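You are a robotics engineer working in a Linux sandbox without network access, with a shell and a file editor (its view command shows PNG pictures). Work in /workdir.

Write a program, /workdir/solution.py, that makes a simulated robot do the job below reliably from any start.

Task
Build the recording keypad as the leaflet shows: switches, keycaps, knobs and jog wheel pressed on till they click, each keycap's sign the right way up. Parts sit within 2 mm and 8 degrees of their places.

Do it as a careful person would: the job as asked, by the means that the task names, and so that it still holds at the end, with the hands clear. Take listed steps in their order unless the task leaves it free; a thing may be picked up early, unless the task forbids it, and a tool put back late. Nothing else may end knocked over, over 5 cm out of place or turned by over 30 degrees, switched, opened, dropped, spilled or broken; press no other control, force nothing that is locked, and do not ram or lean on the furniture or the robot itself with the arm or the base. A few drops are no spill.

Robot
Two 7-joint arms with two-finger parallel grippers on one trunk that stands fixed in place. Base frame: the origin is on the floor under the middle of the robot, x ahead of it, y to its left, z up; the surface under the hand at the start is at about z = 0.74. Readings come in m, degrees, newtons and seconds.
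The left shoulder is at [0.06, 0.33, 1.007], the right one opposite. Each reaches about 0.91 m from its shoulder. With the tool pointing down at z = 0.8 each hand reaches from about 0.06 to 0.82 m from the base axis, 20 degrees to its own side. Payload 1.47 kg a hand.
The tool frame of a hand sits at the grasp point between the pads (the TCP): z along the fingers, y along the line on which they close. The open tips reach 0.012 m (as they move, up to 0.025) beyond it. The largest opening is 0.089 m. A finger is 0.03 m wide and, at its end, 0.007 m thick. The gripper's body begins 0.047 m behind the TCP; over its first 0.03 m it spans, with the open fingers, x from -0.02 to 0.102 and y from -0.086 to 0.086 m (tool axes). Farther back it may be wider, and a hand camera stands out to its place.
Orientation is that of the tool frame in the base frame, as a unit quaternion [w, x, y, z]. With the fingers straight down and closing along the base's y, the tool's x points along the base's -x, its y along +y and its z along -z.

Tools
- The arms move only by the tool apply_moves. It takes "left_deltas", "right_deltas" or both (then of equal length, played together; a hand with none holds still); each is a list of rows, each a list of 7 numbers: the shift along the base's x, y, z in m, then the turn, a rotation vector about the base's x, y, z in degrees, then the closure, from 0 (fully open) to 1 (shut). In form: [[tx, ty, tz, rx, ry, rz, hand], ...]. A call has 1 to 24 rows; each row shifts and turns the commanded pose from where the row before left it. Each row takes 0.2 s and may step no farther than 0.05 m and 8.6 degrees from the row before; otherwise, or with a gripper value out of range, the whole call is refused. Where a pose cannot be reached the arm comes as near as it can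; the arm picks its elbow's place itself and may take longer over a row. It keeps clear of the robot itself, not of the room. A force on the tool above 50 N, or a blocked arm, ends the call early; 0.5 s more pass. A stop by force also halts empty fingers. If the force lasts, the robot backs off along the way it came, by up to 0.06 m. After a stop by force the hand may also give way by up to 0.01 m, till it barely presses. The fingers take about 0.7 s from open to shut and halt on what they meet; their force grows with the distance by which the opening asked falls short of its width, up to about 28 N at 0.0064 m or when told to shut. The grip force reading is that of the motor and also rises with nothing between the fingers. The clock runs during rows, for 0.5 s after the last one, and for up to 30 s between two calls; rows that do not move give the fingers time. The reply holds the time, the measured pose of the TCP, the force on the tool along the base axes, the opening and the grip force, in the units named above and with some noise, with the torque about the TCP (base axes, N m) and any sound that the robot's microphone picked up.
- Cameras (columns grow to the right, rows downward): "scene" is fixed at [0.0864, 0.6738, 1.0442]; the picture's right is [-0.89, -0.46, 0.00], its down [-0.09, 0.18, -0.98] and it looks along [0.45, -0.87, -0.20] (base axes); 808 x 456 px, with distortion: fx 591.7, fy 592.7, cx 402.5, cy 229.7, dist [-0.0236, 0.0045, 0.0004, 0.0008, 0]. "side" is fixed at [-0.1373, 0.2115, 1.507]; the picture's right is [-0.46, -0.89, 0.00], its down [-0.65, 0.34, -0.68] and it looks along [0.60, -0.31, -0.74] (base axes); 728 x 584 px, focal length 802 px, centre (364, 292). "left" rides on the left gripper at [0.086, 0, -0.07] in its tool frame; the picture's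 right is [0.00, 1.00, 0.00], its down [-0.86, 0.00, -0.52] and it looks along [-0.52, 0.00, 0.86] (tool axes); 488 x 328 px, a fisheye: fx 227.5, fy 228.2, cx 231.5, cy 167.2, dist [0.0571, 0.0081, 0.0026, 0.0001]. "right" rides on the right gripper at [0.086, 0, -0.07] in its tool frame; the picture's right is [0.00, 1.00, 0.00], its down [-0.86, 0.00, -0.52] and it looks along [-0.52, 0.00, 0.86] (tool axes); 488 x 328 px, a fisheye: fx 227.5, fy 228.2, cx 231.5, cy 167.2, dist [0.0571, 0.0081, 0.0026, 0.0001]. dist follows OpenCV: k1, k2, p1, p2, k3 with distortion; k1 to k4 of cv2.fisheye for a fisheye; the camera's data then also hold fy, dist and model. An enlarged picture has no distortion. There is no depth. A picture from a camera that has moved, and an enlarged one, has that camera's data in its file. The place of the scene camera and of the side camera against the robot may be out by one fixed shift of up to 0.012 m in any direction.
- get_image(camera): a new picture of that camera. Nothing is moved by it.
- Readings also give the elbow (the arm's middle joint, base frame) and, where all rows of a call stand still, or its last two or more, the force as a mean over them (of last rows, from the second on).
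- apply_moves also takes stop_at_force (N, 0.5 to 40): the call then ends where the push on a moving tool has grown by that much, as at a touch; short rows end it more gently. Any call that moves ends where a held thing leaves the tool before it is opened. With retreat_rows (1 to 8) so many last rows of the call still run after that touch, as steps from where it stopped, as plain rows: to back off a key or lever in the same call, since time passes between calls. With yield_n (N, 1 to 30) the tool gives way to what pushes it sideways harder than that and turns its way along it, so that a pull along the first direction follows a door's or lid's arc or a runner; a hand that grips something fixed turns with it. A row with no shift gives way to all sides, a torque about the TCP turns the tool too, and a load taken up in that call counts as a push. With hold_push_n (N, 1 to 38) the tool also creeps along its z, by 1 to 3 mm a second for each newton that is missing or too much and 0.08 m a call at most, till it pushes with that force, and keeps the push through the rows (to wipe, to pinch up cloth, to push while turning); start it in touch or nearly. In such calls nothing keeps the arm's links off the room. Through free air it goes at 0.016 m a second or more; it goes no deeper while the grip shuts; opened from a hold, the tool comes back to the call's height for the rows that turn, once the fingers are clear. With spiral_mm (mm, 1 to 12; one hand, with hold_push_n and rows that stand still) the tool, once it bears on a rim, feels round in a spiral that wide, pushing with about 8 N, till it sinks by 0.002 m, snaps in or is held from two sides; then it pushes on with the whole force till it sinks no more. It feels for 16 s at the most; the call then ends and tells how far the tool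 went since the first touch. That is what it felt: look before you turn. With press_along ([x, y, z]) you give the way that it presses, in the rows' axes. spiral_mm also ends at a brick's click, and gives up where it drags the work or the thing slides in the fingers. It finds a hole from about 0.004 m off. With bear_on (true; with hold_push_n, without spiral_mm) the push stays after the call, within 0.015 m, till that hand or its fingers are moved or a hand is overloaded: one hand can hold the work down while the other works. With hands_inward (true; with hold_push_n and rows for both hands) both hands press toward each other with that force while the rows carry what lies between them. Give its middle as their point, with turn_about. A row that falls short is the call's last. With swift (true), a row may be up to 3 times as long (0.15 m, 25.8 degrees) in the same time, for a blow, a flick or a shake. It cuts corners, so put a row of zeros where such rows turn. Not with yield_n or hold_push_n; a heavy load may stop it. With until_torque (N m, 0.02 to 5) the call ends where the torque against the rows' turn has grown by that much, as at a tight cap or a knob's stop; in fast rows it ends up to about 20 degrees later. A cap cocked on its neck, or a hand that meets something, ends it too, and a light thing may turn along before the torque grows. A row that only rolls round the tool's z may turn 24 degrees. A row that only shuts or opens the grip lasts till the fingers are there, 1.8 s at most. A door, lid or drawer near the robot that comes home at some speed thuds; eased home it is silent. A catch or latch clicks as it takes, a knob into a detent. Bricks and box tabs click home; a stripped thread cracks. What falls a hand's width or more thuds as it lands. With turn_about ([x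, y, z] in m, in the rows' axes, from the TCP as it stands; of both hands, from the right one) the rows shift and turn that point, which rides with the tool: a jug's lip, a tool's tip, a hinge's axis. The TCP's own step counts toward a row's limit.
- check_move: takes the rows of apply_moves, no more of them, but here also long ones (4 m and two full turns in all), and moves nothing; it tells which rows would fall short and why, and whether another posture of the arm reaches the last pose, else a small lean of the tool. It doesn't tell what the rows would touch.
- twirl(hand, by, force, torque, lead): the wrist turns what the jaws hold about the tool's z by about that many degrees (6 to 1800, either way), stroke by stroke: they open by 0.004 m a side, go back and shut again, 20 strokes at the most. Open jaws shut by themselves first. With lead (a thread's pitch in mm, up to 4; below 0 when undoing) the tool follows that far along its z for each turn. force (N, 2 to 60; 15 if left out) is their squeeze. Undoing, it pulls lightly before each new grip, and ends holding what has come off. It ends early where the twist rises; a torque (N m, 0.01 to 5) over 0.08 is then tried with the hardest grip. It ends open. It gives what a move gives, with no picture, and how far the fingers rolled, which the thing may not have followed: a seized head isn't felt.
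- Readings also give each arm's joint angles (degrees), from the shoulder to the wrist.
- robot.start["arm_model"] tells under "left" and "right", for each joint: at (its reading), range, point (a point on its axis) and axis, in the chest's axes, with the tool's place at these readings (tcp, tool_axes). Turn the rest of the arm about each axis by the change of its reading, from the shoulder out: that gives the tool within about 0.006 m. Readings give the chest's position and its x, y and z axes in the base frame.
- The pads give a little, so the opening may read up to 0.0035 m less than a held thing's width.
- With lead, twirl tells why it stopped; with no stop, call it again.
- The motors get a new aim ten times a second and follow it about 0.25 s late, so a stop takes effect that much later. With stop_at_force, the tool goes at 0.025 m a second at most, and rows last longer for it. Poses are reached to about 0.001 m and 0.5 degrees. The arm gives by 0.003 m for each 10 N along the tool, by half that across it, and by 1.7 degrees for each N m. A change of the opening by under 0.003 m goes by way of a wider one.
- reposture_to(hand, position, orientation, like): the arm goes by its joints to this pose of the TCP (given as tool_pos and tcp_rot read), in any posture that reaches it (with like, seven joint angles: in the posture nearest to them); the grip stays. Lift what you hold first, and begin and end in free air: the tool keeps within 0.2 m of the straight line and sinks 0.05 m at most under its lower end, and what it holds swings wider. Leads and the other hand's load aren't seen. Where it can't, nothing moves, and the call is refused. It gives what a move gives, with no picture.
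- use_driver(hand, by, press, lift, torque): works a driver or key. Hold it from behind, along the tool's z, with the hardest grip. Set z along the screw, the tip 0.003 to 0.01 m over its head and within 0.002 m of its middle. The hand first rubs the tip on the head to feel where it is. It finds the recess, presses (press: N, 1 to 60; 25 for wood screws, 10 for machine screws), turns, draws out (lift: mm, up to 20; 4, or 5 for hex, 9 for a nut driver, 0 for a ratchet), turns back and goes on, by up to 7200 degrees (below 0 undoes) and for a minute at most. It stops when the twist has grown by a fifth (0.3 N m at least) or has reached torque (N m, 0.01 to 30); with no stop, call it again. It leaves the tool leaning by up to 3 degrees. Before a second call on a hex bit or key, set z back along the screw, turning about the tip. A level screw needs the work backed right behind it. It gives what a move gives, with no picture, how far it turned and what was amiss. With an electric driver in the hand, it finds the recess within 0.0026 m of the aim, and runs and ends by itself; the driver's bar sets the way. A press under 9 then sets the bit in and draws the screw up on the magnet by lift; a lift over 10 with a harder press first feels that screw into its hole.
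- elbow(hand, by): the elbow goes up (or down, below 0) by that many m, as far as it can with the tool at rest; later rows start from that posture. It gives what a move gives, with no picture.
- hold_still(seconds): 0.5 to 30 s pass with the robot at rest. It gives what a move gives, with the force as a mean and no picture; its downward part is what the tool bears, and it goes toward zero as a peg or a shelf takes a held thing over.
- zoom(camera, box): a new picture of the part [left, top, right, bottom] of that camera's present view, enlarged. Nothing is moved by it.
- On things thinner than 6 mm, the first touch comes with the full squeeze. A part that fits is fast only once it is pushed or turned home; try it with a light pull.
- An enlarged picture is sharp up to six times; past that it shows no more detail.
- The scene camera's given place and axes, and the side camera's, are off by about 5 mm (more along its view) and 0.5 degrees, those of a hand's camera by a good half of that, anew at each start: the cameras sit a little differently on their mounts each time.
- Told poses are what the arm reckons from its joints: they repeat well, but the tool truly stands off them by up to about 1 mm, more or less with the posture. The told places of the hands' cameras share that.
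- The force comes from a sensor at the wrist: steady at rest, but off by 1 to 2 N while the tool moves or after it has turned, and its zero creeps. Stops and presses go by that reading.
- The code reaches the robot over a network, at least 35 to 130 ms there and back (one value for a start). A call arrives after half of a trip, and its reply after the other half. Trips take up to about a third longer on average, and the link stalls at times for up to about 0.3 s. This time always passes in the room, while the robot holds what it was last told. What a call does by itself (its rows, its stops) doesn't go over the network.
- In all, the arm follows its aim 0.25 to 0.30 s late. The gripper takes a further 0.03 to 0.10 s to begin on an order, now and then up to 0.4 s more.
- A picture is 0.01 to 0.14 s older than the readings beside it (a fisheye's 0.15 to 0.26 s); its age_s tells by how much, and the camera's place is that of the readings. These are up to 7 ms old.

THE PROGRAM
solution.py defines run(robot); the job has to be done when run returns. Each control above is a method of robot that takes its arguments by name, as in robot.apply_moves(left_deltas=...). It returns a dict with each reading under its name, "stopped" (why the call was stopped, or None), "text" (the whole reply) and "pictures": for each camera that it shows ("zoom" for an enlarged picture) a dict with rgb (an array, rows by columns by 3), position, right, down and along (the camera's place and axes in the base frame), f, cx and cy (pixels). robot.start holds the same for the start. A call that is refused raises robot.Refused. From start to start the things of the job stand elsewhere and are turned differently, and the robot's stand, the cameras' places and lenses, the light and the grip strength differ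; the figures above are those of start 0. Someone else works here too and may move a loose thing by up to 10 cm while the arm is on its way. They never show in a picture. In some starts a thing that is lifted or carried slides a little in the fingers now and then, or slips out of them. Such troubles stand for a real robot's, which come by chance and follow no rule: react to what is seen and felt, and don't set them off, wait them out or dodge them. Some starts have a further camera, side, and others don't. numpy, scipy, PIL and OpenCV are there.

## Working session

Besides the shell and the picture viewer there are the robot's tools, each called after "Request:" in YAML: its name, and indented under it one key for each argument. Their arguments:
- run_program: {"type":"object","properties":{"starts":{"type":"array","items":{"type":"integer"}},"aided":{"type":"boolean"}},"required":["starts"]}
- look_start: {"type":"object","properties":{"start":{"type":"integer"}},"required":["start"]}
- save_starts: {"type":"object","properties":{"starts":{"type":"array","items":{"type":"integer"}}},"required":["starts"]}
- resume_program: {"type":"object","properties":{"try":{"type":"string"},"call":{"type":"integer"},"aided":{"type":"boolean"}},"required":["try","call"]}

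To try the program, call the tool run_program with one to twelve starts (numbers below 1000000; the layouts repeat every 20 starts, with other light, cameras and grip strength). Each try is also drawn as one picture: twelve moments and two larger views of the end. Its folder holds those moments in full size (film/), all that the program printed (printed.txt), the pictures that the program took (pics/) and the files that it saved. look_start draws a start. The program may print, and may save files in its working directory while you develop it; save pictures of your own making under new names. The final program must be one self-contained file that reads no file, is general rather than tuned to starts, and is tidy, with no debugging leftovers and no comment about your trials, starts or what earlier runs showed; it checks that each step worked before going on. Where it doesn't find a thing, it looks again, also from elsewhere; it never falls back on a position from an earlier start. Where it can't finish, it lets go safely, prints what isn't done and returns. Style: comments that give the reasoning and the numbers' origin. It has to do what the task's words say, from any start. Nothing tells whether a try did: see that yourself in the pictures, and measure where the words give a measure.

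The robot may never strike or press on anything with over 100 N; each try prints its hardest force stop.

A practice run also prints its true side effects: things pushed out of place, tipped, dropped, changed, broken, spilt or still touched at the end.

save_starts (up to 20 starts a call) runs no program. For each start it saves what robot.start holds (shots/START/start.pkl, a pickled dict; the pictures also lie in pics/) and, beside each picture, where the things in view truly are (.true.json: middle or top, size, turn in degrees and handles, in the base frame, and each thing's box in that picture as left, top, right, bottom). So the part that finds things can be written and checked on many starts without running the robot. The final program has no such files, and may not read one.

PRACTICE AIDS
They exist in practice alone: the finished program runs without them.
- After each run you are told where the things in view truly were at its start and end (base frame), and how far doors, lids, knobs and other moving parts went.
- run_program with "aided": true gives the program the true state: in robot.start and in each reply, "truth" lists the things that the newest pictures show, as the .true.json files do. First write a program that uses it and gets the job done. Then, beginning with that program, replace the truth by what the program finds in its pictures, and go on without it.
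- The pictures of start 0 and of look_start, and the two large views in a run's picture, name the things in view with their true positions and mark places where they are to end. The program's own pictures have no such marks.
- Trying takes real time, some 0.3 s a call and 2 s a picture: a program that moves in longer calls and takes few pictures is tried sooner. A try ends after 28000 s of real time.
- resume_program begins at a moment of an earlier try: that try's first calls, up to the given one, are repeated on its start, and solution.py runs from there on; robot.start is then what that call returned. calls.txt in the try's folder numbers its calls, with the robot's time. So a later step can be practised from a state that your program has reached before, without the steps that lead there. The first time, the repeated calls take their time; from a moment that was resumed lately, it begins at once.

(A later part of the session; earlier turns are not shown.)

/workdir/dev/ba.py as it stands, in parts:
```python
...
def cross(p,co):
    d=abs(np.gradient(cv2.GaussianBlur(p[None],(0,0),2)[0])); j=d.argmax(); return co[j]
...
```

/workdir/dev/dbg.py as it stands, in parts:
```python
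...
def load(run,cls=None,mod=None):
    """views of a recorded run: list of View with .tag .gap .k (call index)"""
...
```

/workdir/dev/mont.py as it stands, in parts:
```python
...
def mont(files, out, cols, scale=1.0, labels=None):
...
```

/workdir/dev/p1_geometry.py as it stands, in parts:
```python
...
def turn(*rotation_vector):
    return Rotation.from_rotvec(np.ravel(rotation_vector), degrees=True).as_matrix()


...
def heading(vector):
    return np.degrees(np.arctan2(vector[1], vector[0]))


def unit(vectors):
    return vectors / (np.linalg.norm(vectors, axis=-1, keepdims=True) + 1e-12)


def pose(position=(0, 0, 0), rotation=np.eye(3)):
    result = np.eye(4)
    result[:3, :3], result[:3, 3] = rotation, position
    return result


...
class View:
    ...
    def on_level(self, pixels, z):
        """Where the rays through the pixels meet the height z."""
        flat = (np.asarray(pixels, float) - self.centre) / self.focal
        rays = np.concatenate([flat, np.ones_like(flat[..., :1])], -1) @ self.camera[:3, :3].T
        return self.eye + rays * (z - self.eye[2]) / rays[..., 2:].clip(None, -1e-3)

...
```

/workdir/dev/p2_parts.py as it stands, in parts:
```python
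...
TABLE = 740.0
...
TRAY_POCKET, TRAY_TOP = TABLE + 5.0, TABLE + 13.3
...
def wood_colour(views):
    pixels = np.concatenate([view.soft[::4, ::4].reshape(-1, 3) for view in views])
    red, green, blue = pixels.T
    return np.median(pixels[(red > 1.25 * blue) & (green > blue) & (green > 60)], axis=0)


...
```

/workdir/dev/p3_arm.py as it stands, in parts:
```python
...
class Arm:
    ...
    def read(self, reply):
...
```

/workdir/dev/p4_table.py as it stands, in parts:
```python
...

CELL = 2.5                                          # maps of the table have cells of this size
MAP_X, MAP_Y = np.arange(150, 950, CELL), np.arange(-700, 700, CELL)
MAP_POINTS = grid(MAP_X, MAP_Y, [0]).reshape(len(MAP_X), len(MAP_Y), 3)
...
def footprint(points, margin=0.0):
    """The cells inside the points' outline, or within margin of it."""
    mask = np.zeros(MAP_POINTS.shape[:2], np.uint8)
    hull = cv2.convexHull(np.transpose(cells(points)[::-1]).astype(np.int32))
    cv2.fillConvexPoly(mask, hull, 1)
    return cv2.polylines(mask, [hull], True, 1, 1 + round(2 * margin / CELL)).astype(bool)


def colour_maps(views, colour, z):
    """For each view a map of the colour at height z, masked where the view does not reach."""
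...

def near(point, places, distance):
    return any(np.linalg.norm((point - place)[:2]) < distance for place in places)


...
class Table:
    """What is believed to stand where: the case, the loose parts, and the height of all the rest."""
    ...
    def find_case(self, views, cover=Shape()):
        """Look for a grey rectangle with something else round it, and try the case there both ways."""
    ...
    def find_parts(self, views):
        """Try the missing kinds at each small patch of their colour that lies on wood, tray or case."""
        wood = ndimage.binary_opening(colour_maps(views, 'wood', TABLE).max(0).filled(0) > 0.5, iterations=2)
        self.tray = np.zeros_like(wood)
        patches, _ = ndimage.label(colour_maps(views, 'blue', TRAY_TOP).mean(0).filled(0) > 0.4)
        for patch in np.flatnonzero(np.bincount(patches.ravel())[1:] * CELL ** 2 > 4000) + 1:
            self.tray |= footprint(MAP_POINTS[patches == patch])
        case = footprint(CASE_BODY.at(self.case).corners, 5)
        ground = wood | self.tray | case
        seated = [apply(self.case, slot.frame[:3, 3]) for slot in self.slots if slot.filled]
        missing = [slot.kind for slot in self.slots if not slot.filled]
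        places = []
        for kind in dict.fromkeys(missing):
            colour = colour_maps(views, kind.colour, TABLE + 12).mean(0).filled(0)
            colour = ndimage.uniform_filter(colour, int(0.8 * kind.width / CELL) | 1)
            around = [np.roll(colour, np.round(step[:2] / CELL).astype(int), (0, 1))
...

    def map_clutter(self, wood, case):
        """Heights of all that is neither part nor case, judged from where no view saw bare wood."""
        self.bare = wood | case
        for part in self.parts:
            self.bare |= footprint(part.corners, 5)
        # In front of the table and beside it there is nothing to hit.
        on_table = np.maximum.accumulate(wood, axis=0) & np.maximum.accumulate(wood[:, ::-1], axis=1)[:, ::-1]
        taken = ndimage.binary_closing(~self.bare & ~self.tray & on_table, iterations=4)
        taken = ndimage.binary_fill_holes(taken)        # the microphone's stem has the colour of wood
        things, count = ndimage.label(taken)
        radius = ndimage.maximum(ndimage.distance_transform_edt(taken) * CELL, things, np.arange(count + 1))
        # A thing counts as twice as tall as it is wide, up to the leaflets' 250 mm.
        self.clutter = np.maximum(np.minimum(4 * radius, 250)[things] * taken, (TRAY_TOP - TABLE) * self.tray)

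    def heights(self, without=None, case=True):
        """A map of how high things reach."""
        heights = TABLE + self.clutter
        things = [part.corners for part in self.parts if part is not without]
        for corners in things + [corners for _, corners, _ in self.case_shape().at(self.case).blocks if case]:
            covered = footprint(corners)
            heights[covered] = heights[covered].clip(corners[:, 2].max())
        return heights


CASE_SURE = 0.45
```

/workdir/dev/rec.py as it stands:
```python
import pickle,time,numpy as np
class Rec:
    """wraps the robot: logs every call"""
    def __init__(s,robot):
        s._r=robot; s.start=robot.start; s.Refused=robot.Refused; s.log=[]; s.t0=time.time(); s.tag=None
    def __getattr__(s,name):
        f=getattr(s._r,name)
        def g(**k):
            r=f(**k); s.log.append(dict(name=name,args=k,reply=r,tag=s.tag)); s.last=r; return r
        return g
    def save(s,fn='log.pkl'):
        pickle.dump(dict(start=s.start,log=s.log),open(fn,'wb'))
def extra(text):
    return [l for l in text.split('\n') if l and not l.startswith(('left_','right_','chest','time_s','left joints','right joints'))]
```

View /workdir/runs/010_start2/film.png

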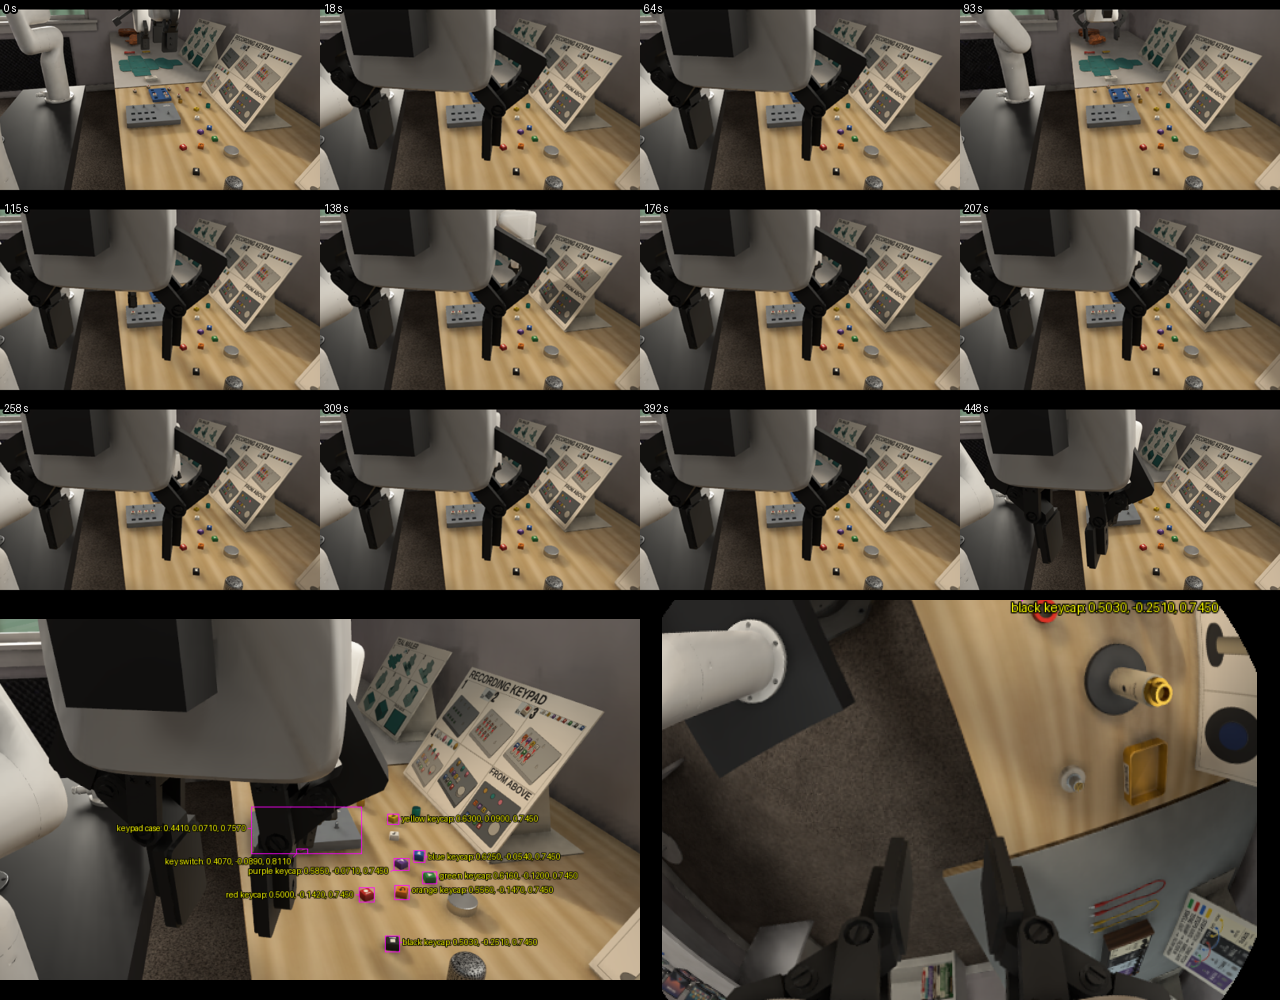

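```bash
cd /workdir; cat > /tmp/l.py <<'E'
import pickle,sys,numpy as np
sys.path.insert(0,'/workdir/dev')
from rec import extra
np.set_printoptions(suppress=True,precision=2,linewidth=250)
d=pickle.load(open(f'/workdir/runs/{sys.argv[1]}/log.pkl','rb'))
for rng in sys.argv[2:]:
    a,b=(map(int,rng.split('-')) if '-' in rng else (int(rng),)*2)
    for k in range(a,min(b,len(d['log']))+1):
        c=d['log'][k-1]; r=c['reply']; A=c['args']
        if c['name']=='zoom': print(k,'zoom',A['camera'],A['box']); continue
        s=A.get('hand') or ('left' if 'left_deltas' in A else 'right')
        rows=np.array(A.get(s+'_deltas',[[0]*7]))
        print(k,c['name'][:5],s,len(rows),(rows[:,:3].sum(0)*1e3).round(1),rows[:,3:6].sum(0).round(1),round(rows[-1,6],2),{x:A[x] for x in A if 'deltas' not in x and x not in('hand','like','orientation')},'t',r['time_s'],'pos',np.array(r[s+'_tool_pos'])*1e3,'F',r[s+'_ft_force'],'gap',round(r[s+'_finger_gap']*1e3,1),'J',np.round(r[s+'_joint angles']).astype(int),[x[:110] for x in extra(r['text'])])
E
timeout 100 python3 /tmp/l.py 010_start2 47-50 54-58 109-120 251-263 276-299
```

```text
47 apply left 2 [ 0.3  0.4 -8. ] [-0.3  0.1  0.6] 0.73 {} t 102.8 pos [486.9 245.1 822. ] F [-0.8, -0.1, 0.3] gap 23.6 J [-36  10  47 135 -12  39  20] []
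48 apply left 1 [ -0.1   0.2 -19.1] [ 0.2 -0.   0.1] 0.73 {} t 103.6 pos [487.1 245.2 803.1] F [-1.1, -0.4, 0.6] gap 23.6 J [-34  14  44 135 -16  36  23] []
49 apply left 5 [ -0.3   0.1 -22.2] [ 0.2 -0.   0.2] 0.73 {'stop_at_force': 4} t 105.3 pos [486.6 244.9 781.1] F [0.1, 0.1, -0.2] gap 23.6 J [-32  18  43 135 -22  34  28] []
50 apply left 1 [0. 0. 0.] [0. 0. 0.] 1.0 {} t 106.3 pos [486.5 245.3 781.1] F [0.0, 0.1, -0.3] gap 14.0 J [-32  18  43 135 -22  34  28] []
54 apply left 1 [  0.1   0.  -31.3] [-0.  -0.3  0.1] 1.0 {} t 110.2 pos [370.1  74.2 801.5] F [-0.2, 0.1, -0.6] gap 14.0 J [-22   9  60 143 -15  33  48] []
55 apply left 1 [-1.1 -0.8 -0.4] [0.1 0.2 0.1] 1.0 {} t 111.0 pos [368.7  73.4 800.4] F [0.1, 0.0, -0.7] gap 14.0 J [-21   9  60 143 -15  33  48] []
56 apply left 6 [  0.3   0.  -13.1] [0.1 0.2 0.1] 1.0 {'stop_at_force': 9} t 113.1 pos [369.   73.3 789.9] F [-0.2, 0.2, 0.7] gap 14.0 J [-19  12  57 142 -19  32  51] ['heard: snap', 'stopped in row 6 (left hand): the force on the tool changed by as much as was asked; the commanded pose now li']
57 apply left 1 [0. 0. 0.] [0. 0. 0.] 0.75 {} t 114.2 pos [369.   73.3 789.9] F [-0.1, 0.0, 0.3] gap 22.0 J [-19  12  57 142 -19  32  51] []
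58 apply left 1 [ 0.   0.  32.1] [0. 0. 0.] 0.75 {} t 115.0 pos [368.8  73.4 821.8] F [-0.4, -0.1, 0.4] gap 22.0 J [-25   4  64 142  -5  36  41] []
109 apply left 8 [129.6 241.5   7.6] [ 0.   0.4 38.5] 0.73 {} t 175.6 pos [572.5 311.3 829.5] F [0.1, -0.3, 0.3] gap 24.0 J [-31  22  35 117 -17  46  50] []
110 zoom left [193, 121, 272, 200]
111 apply left 2 [-0.8 -1.  -7.6] [ 0.2 -0.3  0.3] 0.73 {} t 176.8 pos [571.8 310.2 822.3] F [0.4, 0.1, 0.2] gap 24.0 J [-30  23  34 117 -18  45  51] []
112 apply left 1 [ -0.1   0.1 -24.4] [-0.2 -0.1 -0.1] 0.73 {} t 177.7 pos [571.6 310.1 798.3] F [0.1, -0.2, 0.1] gap 24.0 J [-29  26  33 118 -20  42  52] []
113 apply left 5 [  0.1   0.2 -22.4] [ 0.1 -0.1 -0.1] 0.73 {'stop_at_force': 4} t 179.6 pos [571.8 310.2 778.1] F [0.0, -0.2, 0.5] gap 24.0 J [-28  28  31 118 -22  40  53] ['stopped in row 5 (left hand): the force on the tool changed by as much as was asked; the commanded pose now li']
114 apply left 1 [0. 0. 0.] [0. 0. 0.] 0.64 {} t 180.6 pos [571.7 310.2 778. ] F [0.0, -0.3, -0.1] gap 32.0 J [-28  28  31 118 -22  40  53] []
115 apply left 1 [ 0.   0.  43.6] [0. 0. 0.] 0.64 {} t 181.5 pos [571.8 311.  821.6] F [-0.2, -0.4, 0.2] gap 32.0 J [-30  23  33 118 -18  44  50] []
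116 apply left 13 [-0.1 -0.7  8.4] [-0.   0.1 90.3] 0.73 {} t 184.8 pos [572.  309.  830.3] F [0.8, 0.2, -0.1] gap 24.0 J [-16  19  19 117  -9  45 134] []
117 zoom left [194, 119, 273, 198]
118 apply left 2 [ 0.2  1.2 -8.4] [ 0.  -0.2  0. ] 0.73 {} t 186.1 pos [571.8 310.2 821.4] F [0.1, -0.4, -0.1] gap 24.0 J [-16  20  19 118  -9  43 134] []
119 apply left 1 [  0.4   0.  -23.5] [ 0.1 -0.1  0. ] 0.73 {} t 187.1 pos [571.5 310.3 797.8] F [0.1, 0.3, -0.4] gap 24.0 J [-14  23  17 118 -11  40 136] []
120 apply left 5 [  0.7  -0.1 -21.9] [-0.3  0.2  0. ] 0.73 {'stop_at_force': 4} t 189.0 pos [572.4 310.1 777.7] F [0.1, -0.3, 0.4] gap 24.0 J [-14  26  17 118 -11  38 136] ['stopped in row 5 (left hand): the force on the tool changed by as much as was asked; the commanded pose now li']
251 apply left 5 [ -0.6   0.5 -22.3] [ 0.  -0.1 -0.3] 0.73 {'stop_at_force': 4} t 385.3 pos [571.6 310.8 777.9] F [-0.3, 0.3, 0.9] gap 24.4 J [ -42   35   47  117  -37   44 -117] ['stopped in row 5 (left hand): the force on the tool changed by as much as was asked; the commanded pose now li']
252 apply left 1 [0. 0. 0.] [0. 0. 0.] 0.64 {} t 386.4 pos [571.6 310.8 777.8] F [-0.3, -0.1, 0.4] gap 32.4 J [ -42   35   47  117  -37   44 -117] []
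253 apply left 1 [ 0.   0.  43.8] [0. 0. 0.] 0.64 {} t 387.4 pos [571.5 310.2 822. ] F [0.4, 0.1, 0.0] gap 32.4 J [ -46   30   52  117  -32   48 -120] []
254 apply left 6 [  0.   0. 228.] [0. 0. 0.] 0.64 {} t 389.3 pos [ 571.9  311.7 1049.3] F [0.4, 0.0, -0.6] gap 32.4 J [ -55   12   63   96  -12   78 -134] []
255 repos left 1 [0. 0. 0.] [0 0 0] 0 {'position': [0.3, 0.52, 1.07]} t 391.6 pos [ 299.7  519.8 1069.7] F [-0.5, -0.2, 0.0] gap 32.4 J [ -38  -34   -1  130    0   83 -108] []
256 apply right 22 [ 271.8  830.5 -240.2] [  0.   0. -34.] 0.73 {} t 396.4 pos [536.6 205.1 860.9] F [0.3, 1.2, 0.0] gap 23.6 J [ 42  74  37  20 -35  90  14] ['right hand out of reach, approached as far as the arm can: row 19 (row 19: the arm is stretched; short by 0.02']
257 apply right 1 [0. 0. 0.] [0. 0. 0.] 0.64 {} t 397.5 pos [536.3 205.3 860.7] F [0.6, 1.3, 0.1] gap 31.6 J [ 42  73  37  22 -35  89  14] []
258 apply right 1 [0. 0. 0.] [0. 0. 0.] 0.64 {} t 398.3 pos [536.4 205.3 860.7] F [0.0, 1.2, 0.1] gap 31.6 J [ 42  73  37  22 -35  89  14] []
259 apply right 12 [ 35.4 105.  -30.7] [-0.  -0.2 85.7] 0.73 {} t 399.4 pos [535.8 206.1 860. ] F [0.1, 1.8, -0.4] gap 23.6 J [ 42  74  37  21 -35  89  13] ['right hand out of reach, approached as far as the arm can: row 1 (row 1: the arm is stretched; short by 0.01 m']
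260 apply right 1 [0. 0. 0.] [0. 0. 0.] 0.64 {} t 400.4 pos [536.1 205.9 860.1] F [0.1, 1.5, -0.2] gap 31.6 J [ 42  74  37  21 -35  89  13] []
261 apply right 1 [0. 0. 0.] [0. 0. 0.] 0.64 {} t 401.2 pos [536.1 205.9 860. ] F [0.1, 1.3, -0.1] gap 31.6 J [ 42  74  37  21 -35  89  13] []
262 apply right 13 [ 35.7 104.4 -30. ] [ -0.2   0.1 -95.3] 0.73 {} t 402.2 pos [536.1 206.4 859.7] F [-0.1, 1.4, 0.0] gap 23.6 J [ 42  72  34  23 -32  88  15] ['right hand out of reach, approached as far as the arm can: row 1 (row 1: the arm is stretched; short by 0.009 ']
263 apply right 1 [0. 0. 0.] [0. 0. 0.] 0.64 {} t 403.2 pos [536.1 206.4 859.7] F [0.1, 1.6, -0.3] gap 31.6 J [ 42  72  34  23 -32  88  15] []
276 apply left 2 [-0.4 -0.5 -7.8] [-0.3  0.  -0.2] 0.73 {} t 423.0 pos [571.5 310.8 822.2] F [0.3, 0.3, -0.2] gap 23.6 J [-42  28  47 117 -27  47 -34] []
277 apply left 1 [  0.3  -0.4 -24.3] [ 0.3 -0.   0.3] 0.73 {} t 423.8 pos [571.4 309.6 797.6] F [-0.1, 0.9, -0.2] gap 23.6 J [-40  30  44 117 -30  45 -31] []
278 apply left 5 [  0.4   0.8 -21.7] [-0.3  0.  -0.2] 0.73 {'stop_at_force': 4} t 425.4 pos [572.7 311.3 777.9] F [-0.5, 0.1, 3.5] gap 23.6 J [-39  33  44 117 -33  43 -29] []
279 apply left 1 [0. 0. 0.] [0. 0. 0.] 1.0 {} t 426.5 pos [573.1 310.8 778. ] F [-0.4, -0.3, 3.7] gap 14.0 J [-39  33  44 117 -34  43 -29] []
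280 apply left 14 [-155.9 -284.5   56.9] [ 0.1 -0.  50.9] 1.0 {} t 429.9 pos [416.   26.2 833.5] F [-0.1, -0.3, -0.1] gap 14.0 J [ -9  17  50 127 -19  44  51] []
281 zoom left [200, 176, 266, 241]
282 zoom left [145, 73, 319, 248]
283 apply left 2 [  7.1  -0.3 -25.4] [ 0.8 11.1  0.2] 1.0 {} t 431.5 pos [423.1  26.1 807.7] F [-0.2, -0.5, 0.2] gap 14.0 J [ -8  29  48 117 -19  54  48] []
284 apply left 6 [  0.   -0.2 -13.4] [-0.   0.1 -0.2] 1.0 {'stop_at_force': 9} t 433.7 pos [424.1  25.7 799.2] F [0.2, -0.5, 1.4] gap 14.0 J [ -7  30  47 117 -20  52  49] ['stopped in row 6 (left hand): the force on the tool changed by as much as was asked; the commanded pose now li']
285 apply left 3 [ 0.   0.  14.3] [0. 0. 0.] 1.0 {} t 434.9 pos [423.9  25.6 813.9] F [0.3, -0.4, -0.9] gap 14.0 J [ -8  28  49 117 -18  54  48] []
286 apply left 3 [-0.8  0.3 26. ] [-0.   0.2 -0.2] 1.0 {} t 436.2 pos [422.9  25.9 839.5] F [-0.1, -0.2, -0.1] gap 14.0 J [ -9  26  50 116 -15  58  46] []
287 zoom left [201, 170, 265, 233]
288 zoom left [145, 59, 320, 234]
289 apply left 1 [  0.7   0.4 -31.4] [-0.2 -0.3  0.1] 1.0 {} t 437.5 pos [422.3  26.1 808.6] F [-0.2, -0.3, -0.5] gap 14.0 J [ -7  28  48 117 -18  53  48] []
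290 apply left 1 [ 1.3  0.2 -0.5] [-0.1  0.1  0.2] 1.0 {} t 438.4 pos [424.7  26.7 807.3] F [0.4, -0.3, -0.5] gap 14.0 J [ -7  29  48 117 -18  53  47] []
291 apply left 1 [-1.1 -0.4  0.8] [ 0.4 -0.   0. ] 1.0 {} t 439.3 pos [423.5  26.2 808.8] F [0.0, 0.3, -0.3] gap 14.0 J [ -7  28  48 117 -18  54  47] []
292 apply left 6 [  0.1   0.1 -14.5] [-0.   0.1  0. ] 1.0 {'stop_at_force': 9} t 441.1 pos [423.8  25.5 797. ] F [-1.8, 1.2, 6.6] gap 14.0 J [ -6  30  46 117 -19  52  48] []
293 apply left 5 [ 0.  0. -5.] [0. 0. 0.] 1.0 {'stop_at_force': 12} t 443.0 pos [423.6  25.6 796. ] F [-0.8, -0.2, 1.7] gap 14.0 J [ -6  30  46 117 -19  52  48] ['stopped in row 5 (left hand): the force on the tool changed by as much as was asked; the commanded pose now li']
294 apply left 3 [ 0.   0.  14.3] [0. 0. 0.] 1.0 {} t 444.2 pos [422.9  26.6 809.7] F [-0.5, -0.4, 0.1] gap 14.0 J [ -7  28  47 117 -17  54  47] []
295 apply left 4 [ 0.7 -0.3 30.1] [-0.1 -0.3  0.2] 1.0 {} t 445.7 pos [424.1  26.1 840.4] F [-0.3, 0.2, -0.2] gap 14.0 J [ -8  25  49 116 -14  58  46] []
296 zoom left [202, 171, 265, 234]
297 zoom left [146, 61, 319, 234]
298 apply left 6 [ -13.5 -113.6   -2.2] [-1.   3.8 32.9] 1.0 {} t 448.0 pos [410.4 -87.1 838.1] F [0.0, 0.4, -0.3] gap 14.0 J [  7  33  44 105 -10  53  82] []
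299 zoom left [202, 172, 265, 235]
```

```bash
cd /workdir; cat > /tmp/v.py <<'E'
import sys; sys.path.insert(0,'/workdir/dev')
from dbg import *
d=pickle.load(open(f'/workdir/runs/{sys.argv[1]}/log.pkl','rb'))
ks=[int(k) for k in sys.argv[2:]]
ims=[cv2.resize(np.ascontiguousarray(d['log'][k-1]['reply']['pictures']['zoom']['rgb'][...,::-1]),(420,420),interpolation=cv2.INTER_AREA) for k in ks]
mont(ims,'/workdir/view/v.png',min(4,len(ks)),1,[str(k) for k in ks])
E
cat dev/mont.py; timeout 100 python3 /tmp/v.py 010_start2 110 117 125 132 19 20 22 23 281 287 296 299
```

```text
import sys, cv2, numpy as np
def mont(files, out, cols, scale=1.0, labels=None):
    ims=[cv2.imread(f) if isinstance(f,str) else f for f in files]
    ims=[cv2.resize(i,None,fx=scale,fy=scale,interpolation=cv2.INTER_AREA if scale<1 else cv2.INTER_CUBIC) for i in ims]
    h=max(i.shape[0] for i in ims); w=max(i.shape[1] for i in ims)
    rows=(len(ims)+cols-1)//cols
    M=np.zeros((rows*h,cols*w,3),np.uint8)
    for k,i in enumerate(ims):
        r,c=divmod(k,cols); M[r*h:r*h+i.shape[0],c*w:c*w+i.shape[1]]=i
        lab=labels[k] if labels else (files[k].split('/')[-1][:-4] if isinstance(files[k],str) else str(k))
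        cv2.putText(M,lab,(c*w+3,r*h+14),cv2.FONT_HERSHEY_SIMPLEX,0.45,(0,255,255),1)
    cv2.imwrite(out,M)
if __name__=='__main__':
    mont(sys.argv[4:],sys.argv[1],int(sys.argv[2]),float(sys.argv[3]))Traceback (most recent call last):
  File "/tmp/v.py", line 5, in <module>
    ims=[cv2.resize(np.ascontiguousarray(d['log'][k-1]['reply']['pictures']['zoom']['rgb'][...,::-1]),(420,420),interpolation=cv2.INTER_AREA) for k in ks]
                                         ~~~~~~~~~~~~~~~~~~~~~~~~~~~~~~~~~~^^^^^^^^
KeyError: 'zoom'
```

View /workdir/view/v.png

```text
The path /workdir/view/v.png does not exist. Please provide a valid path.
```

```bash
cd /workdir; timeout 100 python3 /tmp/v.py 010_start2 110 117 125 132 20 21 23 24 281 287 296 299
```

```text
(no output)
```

View /workdir/view/v.png

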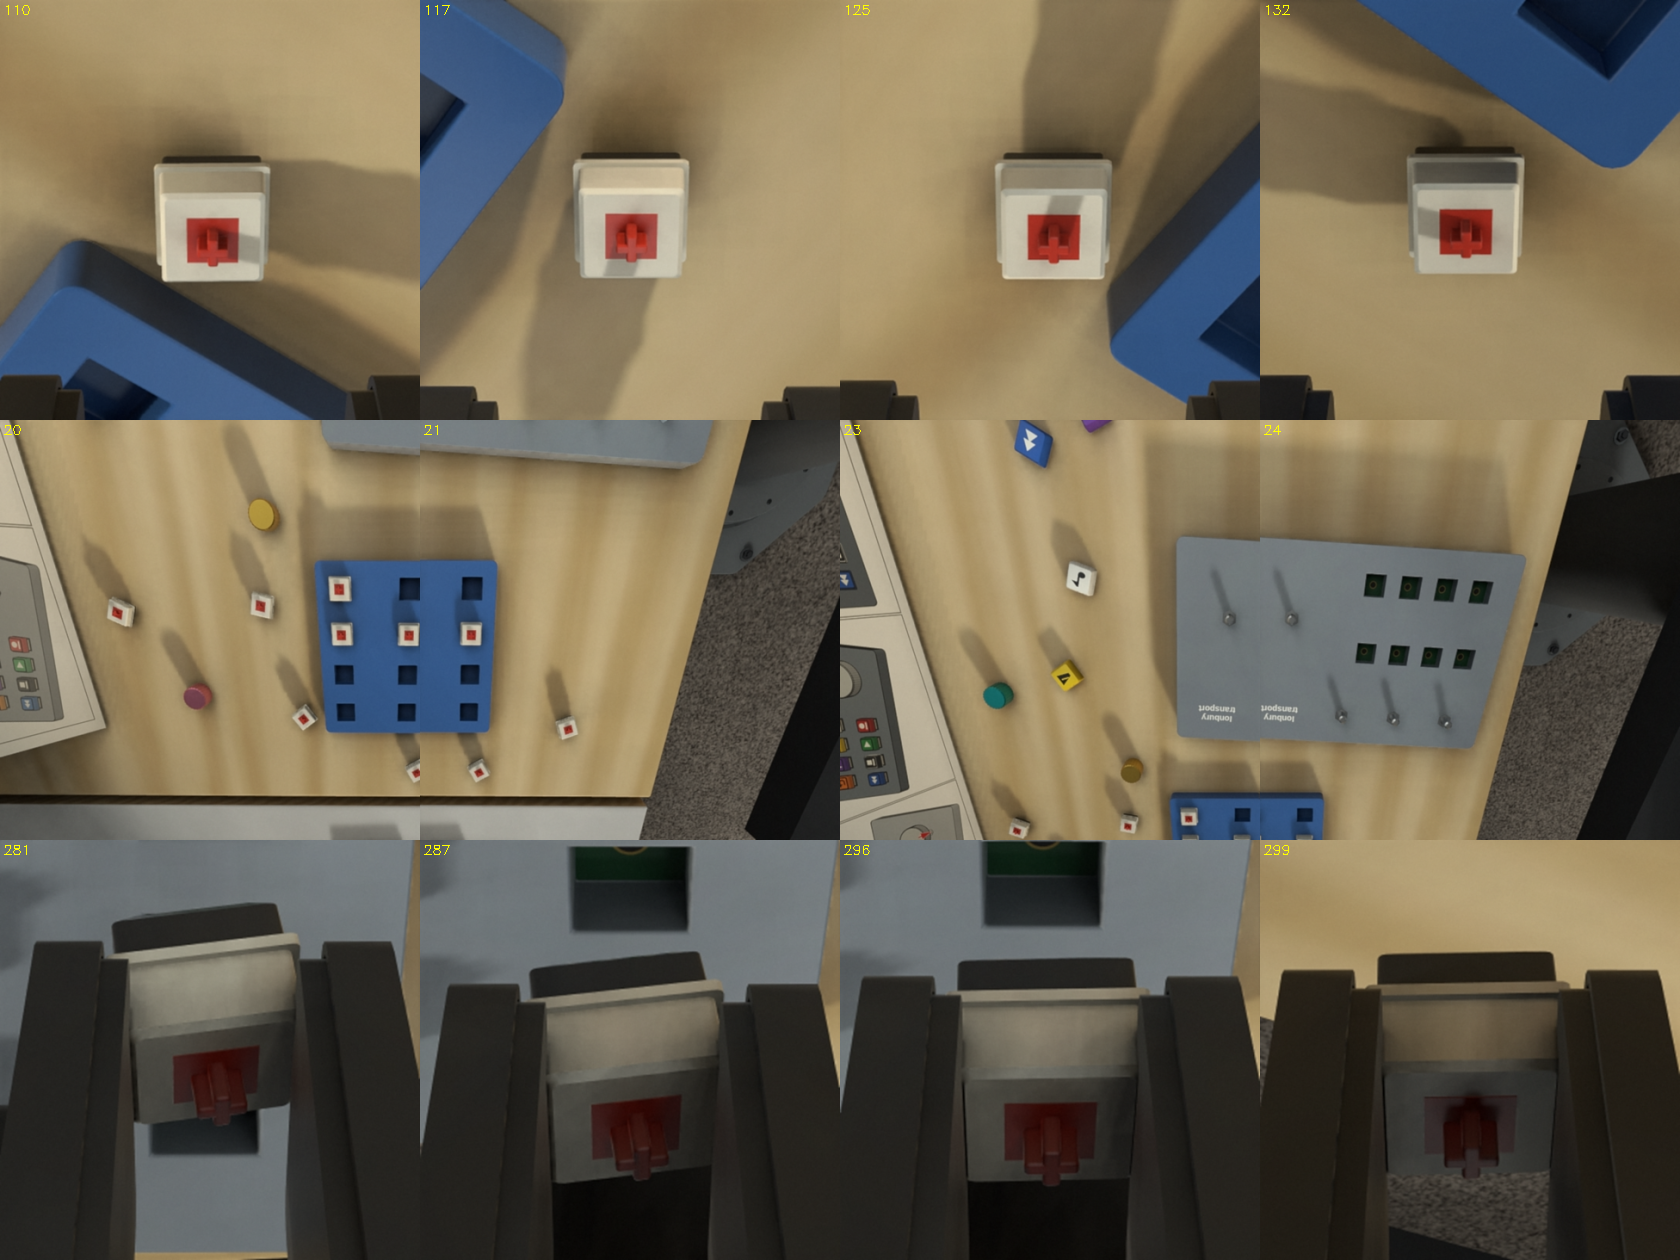

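```bash
cd /workdir; cat > /tmp/t3.py <<'E'
import sys; sys.path.insert(0,'/workdir/dev')
from dbg import *
from p4_table import *
from p3_arm import *
d,arms,V=load('010_start2')
el=np.array([c['reply']['left_elbow'] for c in d['log'] if 'left_elbow' in c['reply']]); print('elbow min',el.min(0),el.max(0))
arms['left'].mount=arms['left'].told_mount@pose([-0.63,1.22,10.32],turn(0.09,0.16,0.11))
arms['right'].mount=arms['right'].told_mount@pose([-0.92,-1.79,2.91],turn(-0.06,0.13,0.03))
S=V[:12]
sift=cv2.SIFT_create(4000,contrastThreshold=0.01); F=[sift.detectAndCompute(cv2.cvtColor(v.rgb,cv2.COLOR_RGB2GRAY),None) for v in S]
P=[]
for i in range(12):
  for j in range(i+1,12):
    if np.linalg.norm(S[i].eye-S[j].eye)<50: continue
    for m,n in cv2.BFMatcher().knnMatch(F[i][1],F[j][1],k=2):
        if m.distance<0.8*n.distance:
            a=unit(S[i].on_level(F[i][0][m.queryIdx].pt,740)-S[i].eye); b=unit(S[j].on_level(F[j][0][m.trainIdx].pt,740)-S[j].eye)
            t=np.linalg.lstsq(np.c_[a,-b],S[j].eye-S[i].eye,rcond=None)[0]; p,q=S[i].eye+t[0]*a,S[j].eye+t[1]*b
            if np.linalg.norm(p-q)<1.5 and t.min()>50: P.append((p+q)/2)
P=np.array(P); Q=P[(P[:,0]>690)&(P[:,2]>745)&(abs(P[:,1])<300)]; print(len(P),len(Q))
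best=(0,)
rng=np.random.default_rng(0)
for _ in range(2000):
    a,b,c=Q[rng.choice(len(Q),3,replace=False)]; n=unit(np.cross(b-a,c-a)); k=(abs((Q-a)@n)<2).sum()
    if k>best[0]: best=(k,n*np.sign(n[2]),a)
print(best,'elev',np.degrees(np.arccos(best[1][2])), Q[abs((Q-best[2])@best[1])<2][:,2].max())
for s,a in arms.items(): a.wood=wood_colour([v for v in S if v.arm is a])
T=Table(); T.find_case(S); T.find_parts(S)
h=T.heights()-740
im=cv2.applyColorMap((np.sqrt(h/250)*255).astype(np.uint8),cv2.COLORMAP_TURBO)[::-1,::-1]
cv2.imwrite('/workdir/view/v.png',cv2.resize(im,None,fx=2.5,fy=2.5,interpolation=cv2.INTER_NEAREST))
E
timeout 200 python3 /tmp/t3.py; python3 --version
```

```text
elbow min [-0.04  0.26  1.12] [0.33 0.47 1.3 ]
2056 1
Python 3.13.15Traceback (most recent call last):
  File "/tmp/t3.py", line 24, in <module>
    a,b,c=Q[rng.choice(len(Q),3,replace=False)]; n=unit(np.cross(b-a,c-a)); k=(abs((Q-a)@n)<2).sum()
            ~~~~~~~~~~^^^^^^^^^^^^^^^^^^^^^^^^
  File "numpy/random/_generator.pyx", line 920, in numpy.random._generator.Generator.choice
ValueError: Cannot take a larger sample than population when replace is False
```

View /workdir/view/v.png

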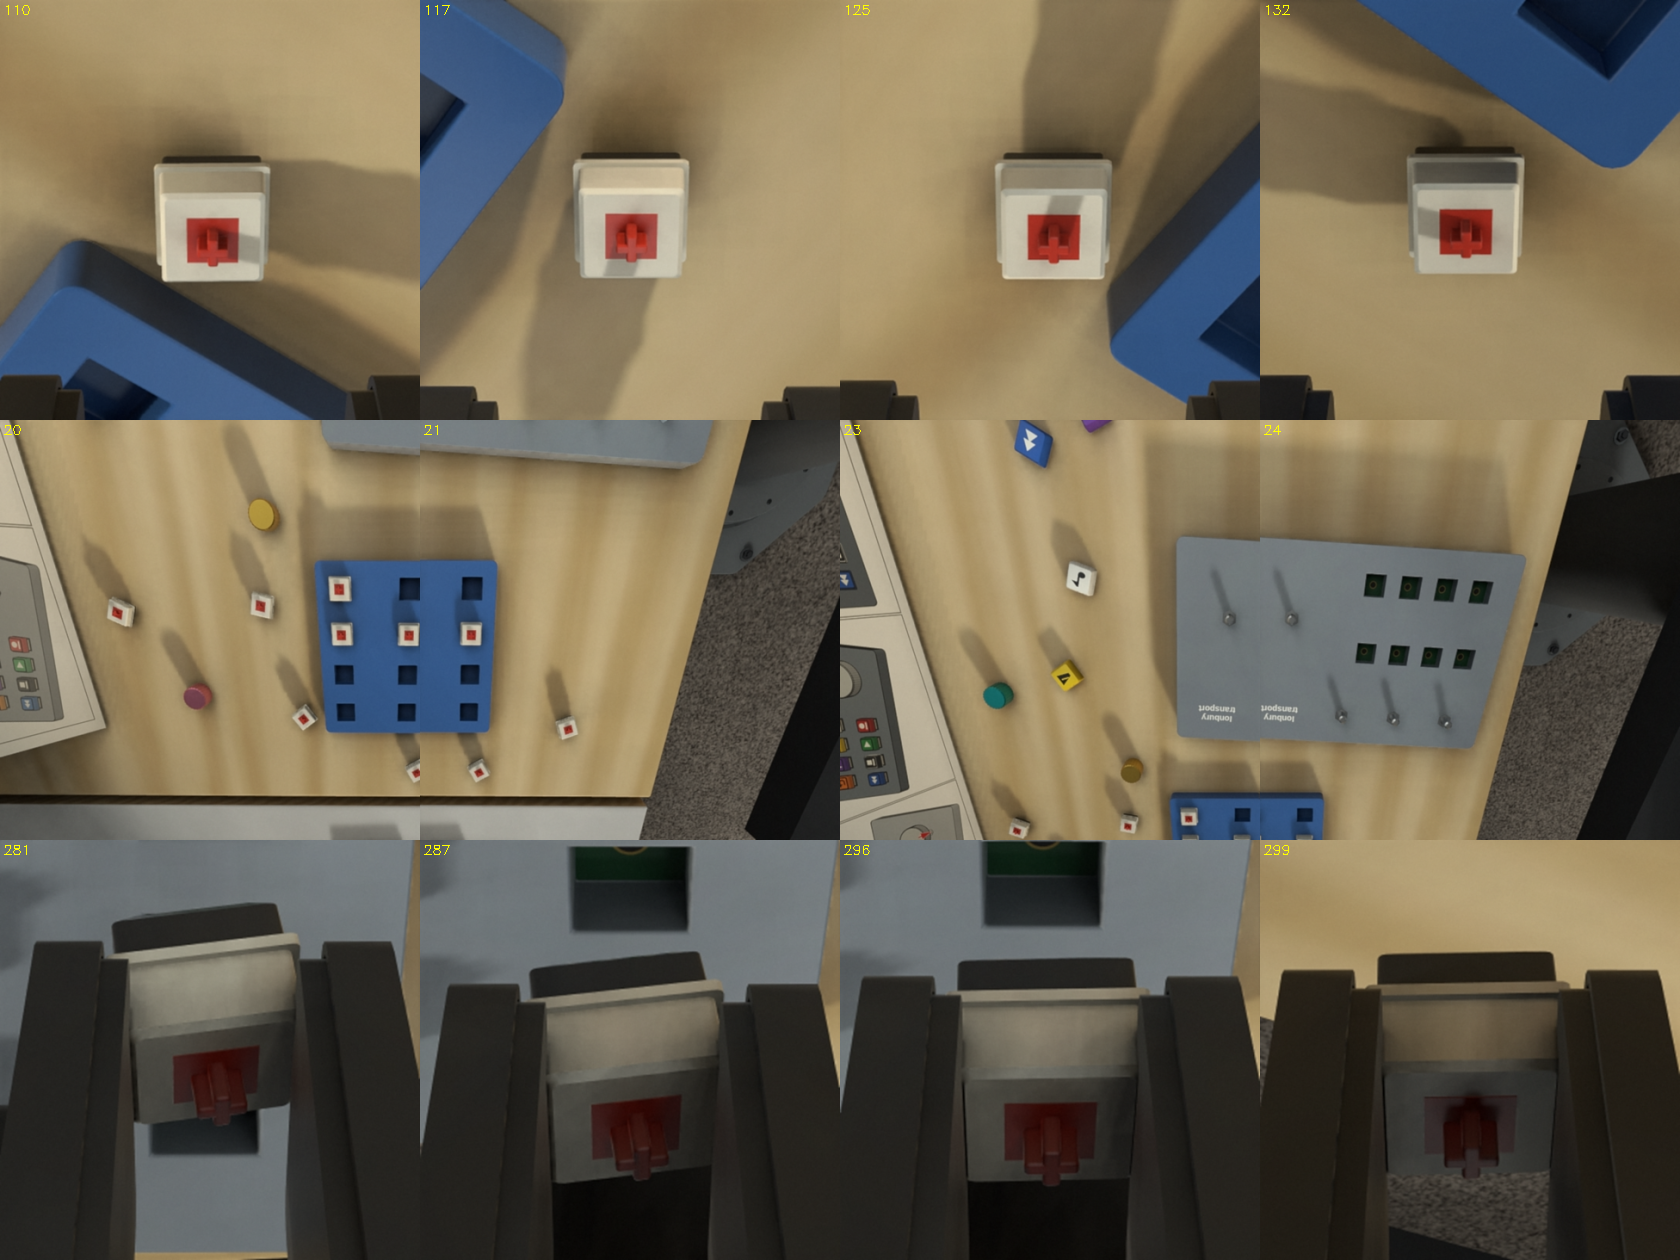

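```bash
cd /workdir; cat > /tmp/t4.py <<'E'
import sys,pickle; sys.path.insert(0,'/workdir/dev')
from p1_geometry import *
np.set_printoptions(suppress=True,precision=2)
sift=cv2.SIFT_create(6000,contrastThreshold=0.01)
for st in range(20):
    pics=pickle.load(open(f'/workdir/shots/{st}/start.pkl','rb'))['pictures']; F={}
    for n,p in pics.items():
        g=cv2.resize(cv2.cvtColor(p['rgb'],cv2.COLOR_RGB2GRAY),None,fx=2,fy=2,interpolation=cv2.INTER_CUBIC); k,dsc=sift.detectAndCompute(g,None)
        u=(np.array([x.pt for x in k])+.5)/2-.5; K=np.array([[p['f'],0,p['cx']],[0,p.get('fy',p['f']),p['cy']],[0,0,1.]]); D=np.array(p.get('dist',[0,0,0,0.]),float)
        r=(cv2.fisheye.undistortPoints(u[None],K,D) if n in('left','right') else cv2.undistortPoints(u[None],K,D)).reshape(-1,2)
        F[n]=(unit(np.c_[r,np.ones(len(r))]@np.array([p['right'],p['down'],p['along']])),dsc,np.array(p['position'])*1e3)
    P=[]
    for i,j in itertools.combinations(F,2):
        for m,n in cv2.BFMatcher().knnMatch(F[i][1],F[j][1],k=2):
            if m.distance<0.85*n.distance:
                a,b=F[i][0][m.queryIdx],F[j][0][m.trainIdx]
                t=np.linalg.lstsq(np.c_[a,-b],F[j][2]-F[i][2],rcond=None)[0]; p,q=F[i][2]+t[0]*a,F[j][2]+t[1]*b
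                if np.linalg.norm(p-q)<12 and t.min()>50: P.append((p+q)/2)
    P=np.array(P); Q=P[(P[:,0]>600)&(P[:,0]<1100)&(P[:,2]>765)&(P[:,2]<1050)&(abs(P[:,1])<400)]
    if len(Q)<8: print(st,len(Q)); continue
    best=(0,); rng=np.random.default_rng(0)
    for _ in range(1500):
        a,b,c=Q[rng.choice(len(Q),3,replace=False)]; n=unit(np.cross(b-a,c-a)); k=(abs((Q-a)@n)<5).sum()
        if k>best[0] and np.linalg.norm(n)>.5: best=(k,n*np.sign(n[2]),a)
    I=Q[abs((Q-best[2])@best[1])<5]
    print(st,len(Q),best[0],'elev',round(np.degrees(np.arccos(best[1][2]))),'faces',round(heading(-best[1])),I.min(0).round(),I.max(0).round())
E
timeout 300 python3 /tmp/t4.py
```

```text
0 229 152 elev 60 faces 14 [ 638. -271.  765.] [819. 236. 991.]
1 266 141 elev 58 faces -1 [ 799. -298.  768.] [ 950.  357. 1004.]
2 507 334 elev 59 faces -2 [ 741. -397.  767.] [ 886.  308. 1005.]
3 159 73 elev 59 faces -11 [ 706. -215.  766.] [907. 175. 997.]
4 261 171 elev 60 faces -9 [714. -22. 768.] [879. 378. 995.]
5 440 320 elev 60 faces 11 [ 667. -172.  766.] [851. 262. 999.]
6 247 130 elev 59 faces 2 [ 737. -250.  769.] [868. 218. 990.]
7 535 394 elev 60 faces -6 [ 628. -182.  766.] [ 793.  229. 1001.]
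8 242 124 elev 61 faces 0 [ 674. -349.  768.] [752. 304. 912.]
9 261 205 elev 61 faces -5 [600. -18. 770.] [728. 394. 998.]
10 363 245 elev 60 faces -2 [ 618. -343.  765.] [761. 381. 975.]
11 242 174 elev 59 faces -8 [ 653. -273.  766.] [832. 128. 989.]
12 139 94 elev 59 faces -5 [ 715. -284.  767.] [862. 154. 997.]
13 229 154 elev 60 faces 3 [ 718. -125.  767.] [851. 296. 972.]
14 186 109 elev 64 faces 6 [ 724. -276.  766.] [830. 173. 928.]
15 209 69 elev 61 faces 2 [ 786. -391.  766.] [877. 332. 911.]
16 362 244 elev 60 faces 7 [783. -31. 765.] [934. 400. 999.]
17 421 281 elev 60 faces -3 [ 694. -368.  765.] [ 855.  312. 1001.]
18 249 104 elev 55 faces -4 [ 656. -293.  766.] [782. 137. 923.]
19 178 129 elev 58 faces -6 [ 658. -283.  767.] [794. 164. 980.]
```

```bash
cd /workdir; cp -r dev /tmp/dev_v1; python3 - <<'E'
import re
p='/workdir/dev/p4_table.py'; s=open(p).read()
a=s.index('    def map_clutter'); b=s.index('    def heights')
s=s[:a]+'''    def map_clutter(self, wood, case):
        """Heights of all that is neither part nor case, judged from where no view saw bare wood."""
        self.bare = wood | case
        for part in self.parts:
            self.bare |= footprint(part.corners, 5)
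        # The leaflets stand in a line where the wood ends. They lean back at 60 degrees, up to 260 mm.
        columns = np.flatnonzero(wood.any(0))[12:-12]       # the table's sides may be a little askew
        foot = np.interp(MAP_Y, MAP_Y[columns], (wood * MAP_POINTS[..., 0]).max(0)[columns])
        behind = MAP_POINTS[..., 0] - ndimage.minimum_filter(foot, 5)
        leaflets = (behind > 0) * np.minimum(5 + 1.85 * behind, 260)
        taken = ~self.bare & ~self.tray & footprint(MAP_POINTS[wood]) & (behind < 0)
        # The holes are filled because the microphone's stem has the colour of wood.
        taken = ndimage.binary_fill_holes(ndimage.binary_closing(ndimage.binary_opening(taken), iterations=4))
        things, count = ndimage.label(taken)
        radius = ndimage.maximum(ndimage.distance_transform_edt(taken) * CELL, things, np.arange(count + 1))
        # Any other thing counts as twice as tall as it is wide.
        self.clutter = np.max([leaflets, np.minimum(4 * radius, 200)[things] * taken,
                               (TRAY_TOP - TABLE) * self.tray], axis=0)

'''+s[b:]
s=s.replace('''\n\nCASE_SURE = 0.45\n''','')
s=s.replace('''CELL = 2.5 ''','''CASE_SURE = 0.45                                    # the case agrees with a picture by 0.6 to 0.9
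CELL = 2.5 ''')
s=s.replace('''        wood = ndimage.binary_opening(colour_maps(views, 'wood', TABLE).max(0).filled(0) > 0.5, iterations=2)
        self.tray = np.zeros_like(wood)
        patches, _ = ndimage.label(colour_maps(views, 'blue', TRAY_TOP).mean(0).filled(0) > 0.4)
        for patch in np.flatnonzero(np.bincount(patches.ravel())[1:] * CELL ** 2 > 4000) + 1:
            self.tray |= footprint(MAP_POINTS[patches == patch])
''','''        wood = ndimage.binary_opening(colour_maps(views, 'wood', TABLE).max(0).filled(0) > 0.5, iterations=2)
        wood = np.any(wide_patches(wood), axis=0)
        self.tray = np.zeros_like(wood)
        for patch in wide_patches(colour_maps(views, 'blue', TRAY_TOP).mean(0).filled(0) > 0.4):
            self.tray |= footprint(MAP_POINTS[patch])
''')
s=s.replace('''def near(point''','''def wide_patches(mask):
    """A mask for each connected patch of over 40 square cm, which is half the tray."""
    patches, _ = ndimage.label(mask)
    return [patches == number + 1 for number in np.flatnonzero(np.bincount(patches.ravel())[1:] * CELL ** 2 > 4000)]


def near(point''')
open(p,'w').write(s)
E
cat > /tmp/t3.py <<'E'
import sys; sys.path.insert(0,'/workdir/dev')
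from dbg import *
from p4_table import *
from p3_arm import *
ims=[]
for run,he in (('010_start2',{'left':([-0.63,1.22,10.32],[0.09,0.16,0.11]),'right':([-0.92,-1.79,2.91],[-0.06,0.13,0.03])}),):
    d,arms,V=load(run); S=V[:12]
    for s,a in arms.items(): a.wood=wood_colour([v for v in S if v.arm is a]); a.mount=a.told_mount@pose(he[s][0],turn(he[s][1]))
    T=Table(); T.find_case(S); T.find_parts(S); pickle.dump(T,open('/tmp/T2.pkl','wb'))
    h=T.heights()-740
    ims.append(cv2.applyColorMap((np.sqrt(h/260)*255).astype(np.uint8),cv2.COLORMAP_TURBO)[::-1,::-1])
cv2.imwrite('/workdir/view/v.png',cv2.resize(np.vstack(ims),None,fx=2,fy=2,interpolation=cv2.INTER_NEAREST))
E
timeout 200 python3 /tmp/t3.py
```

```text
(no output)
```

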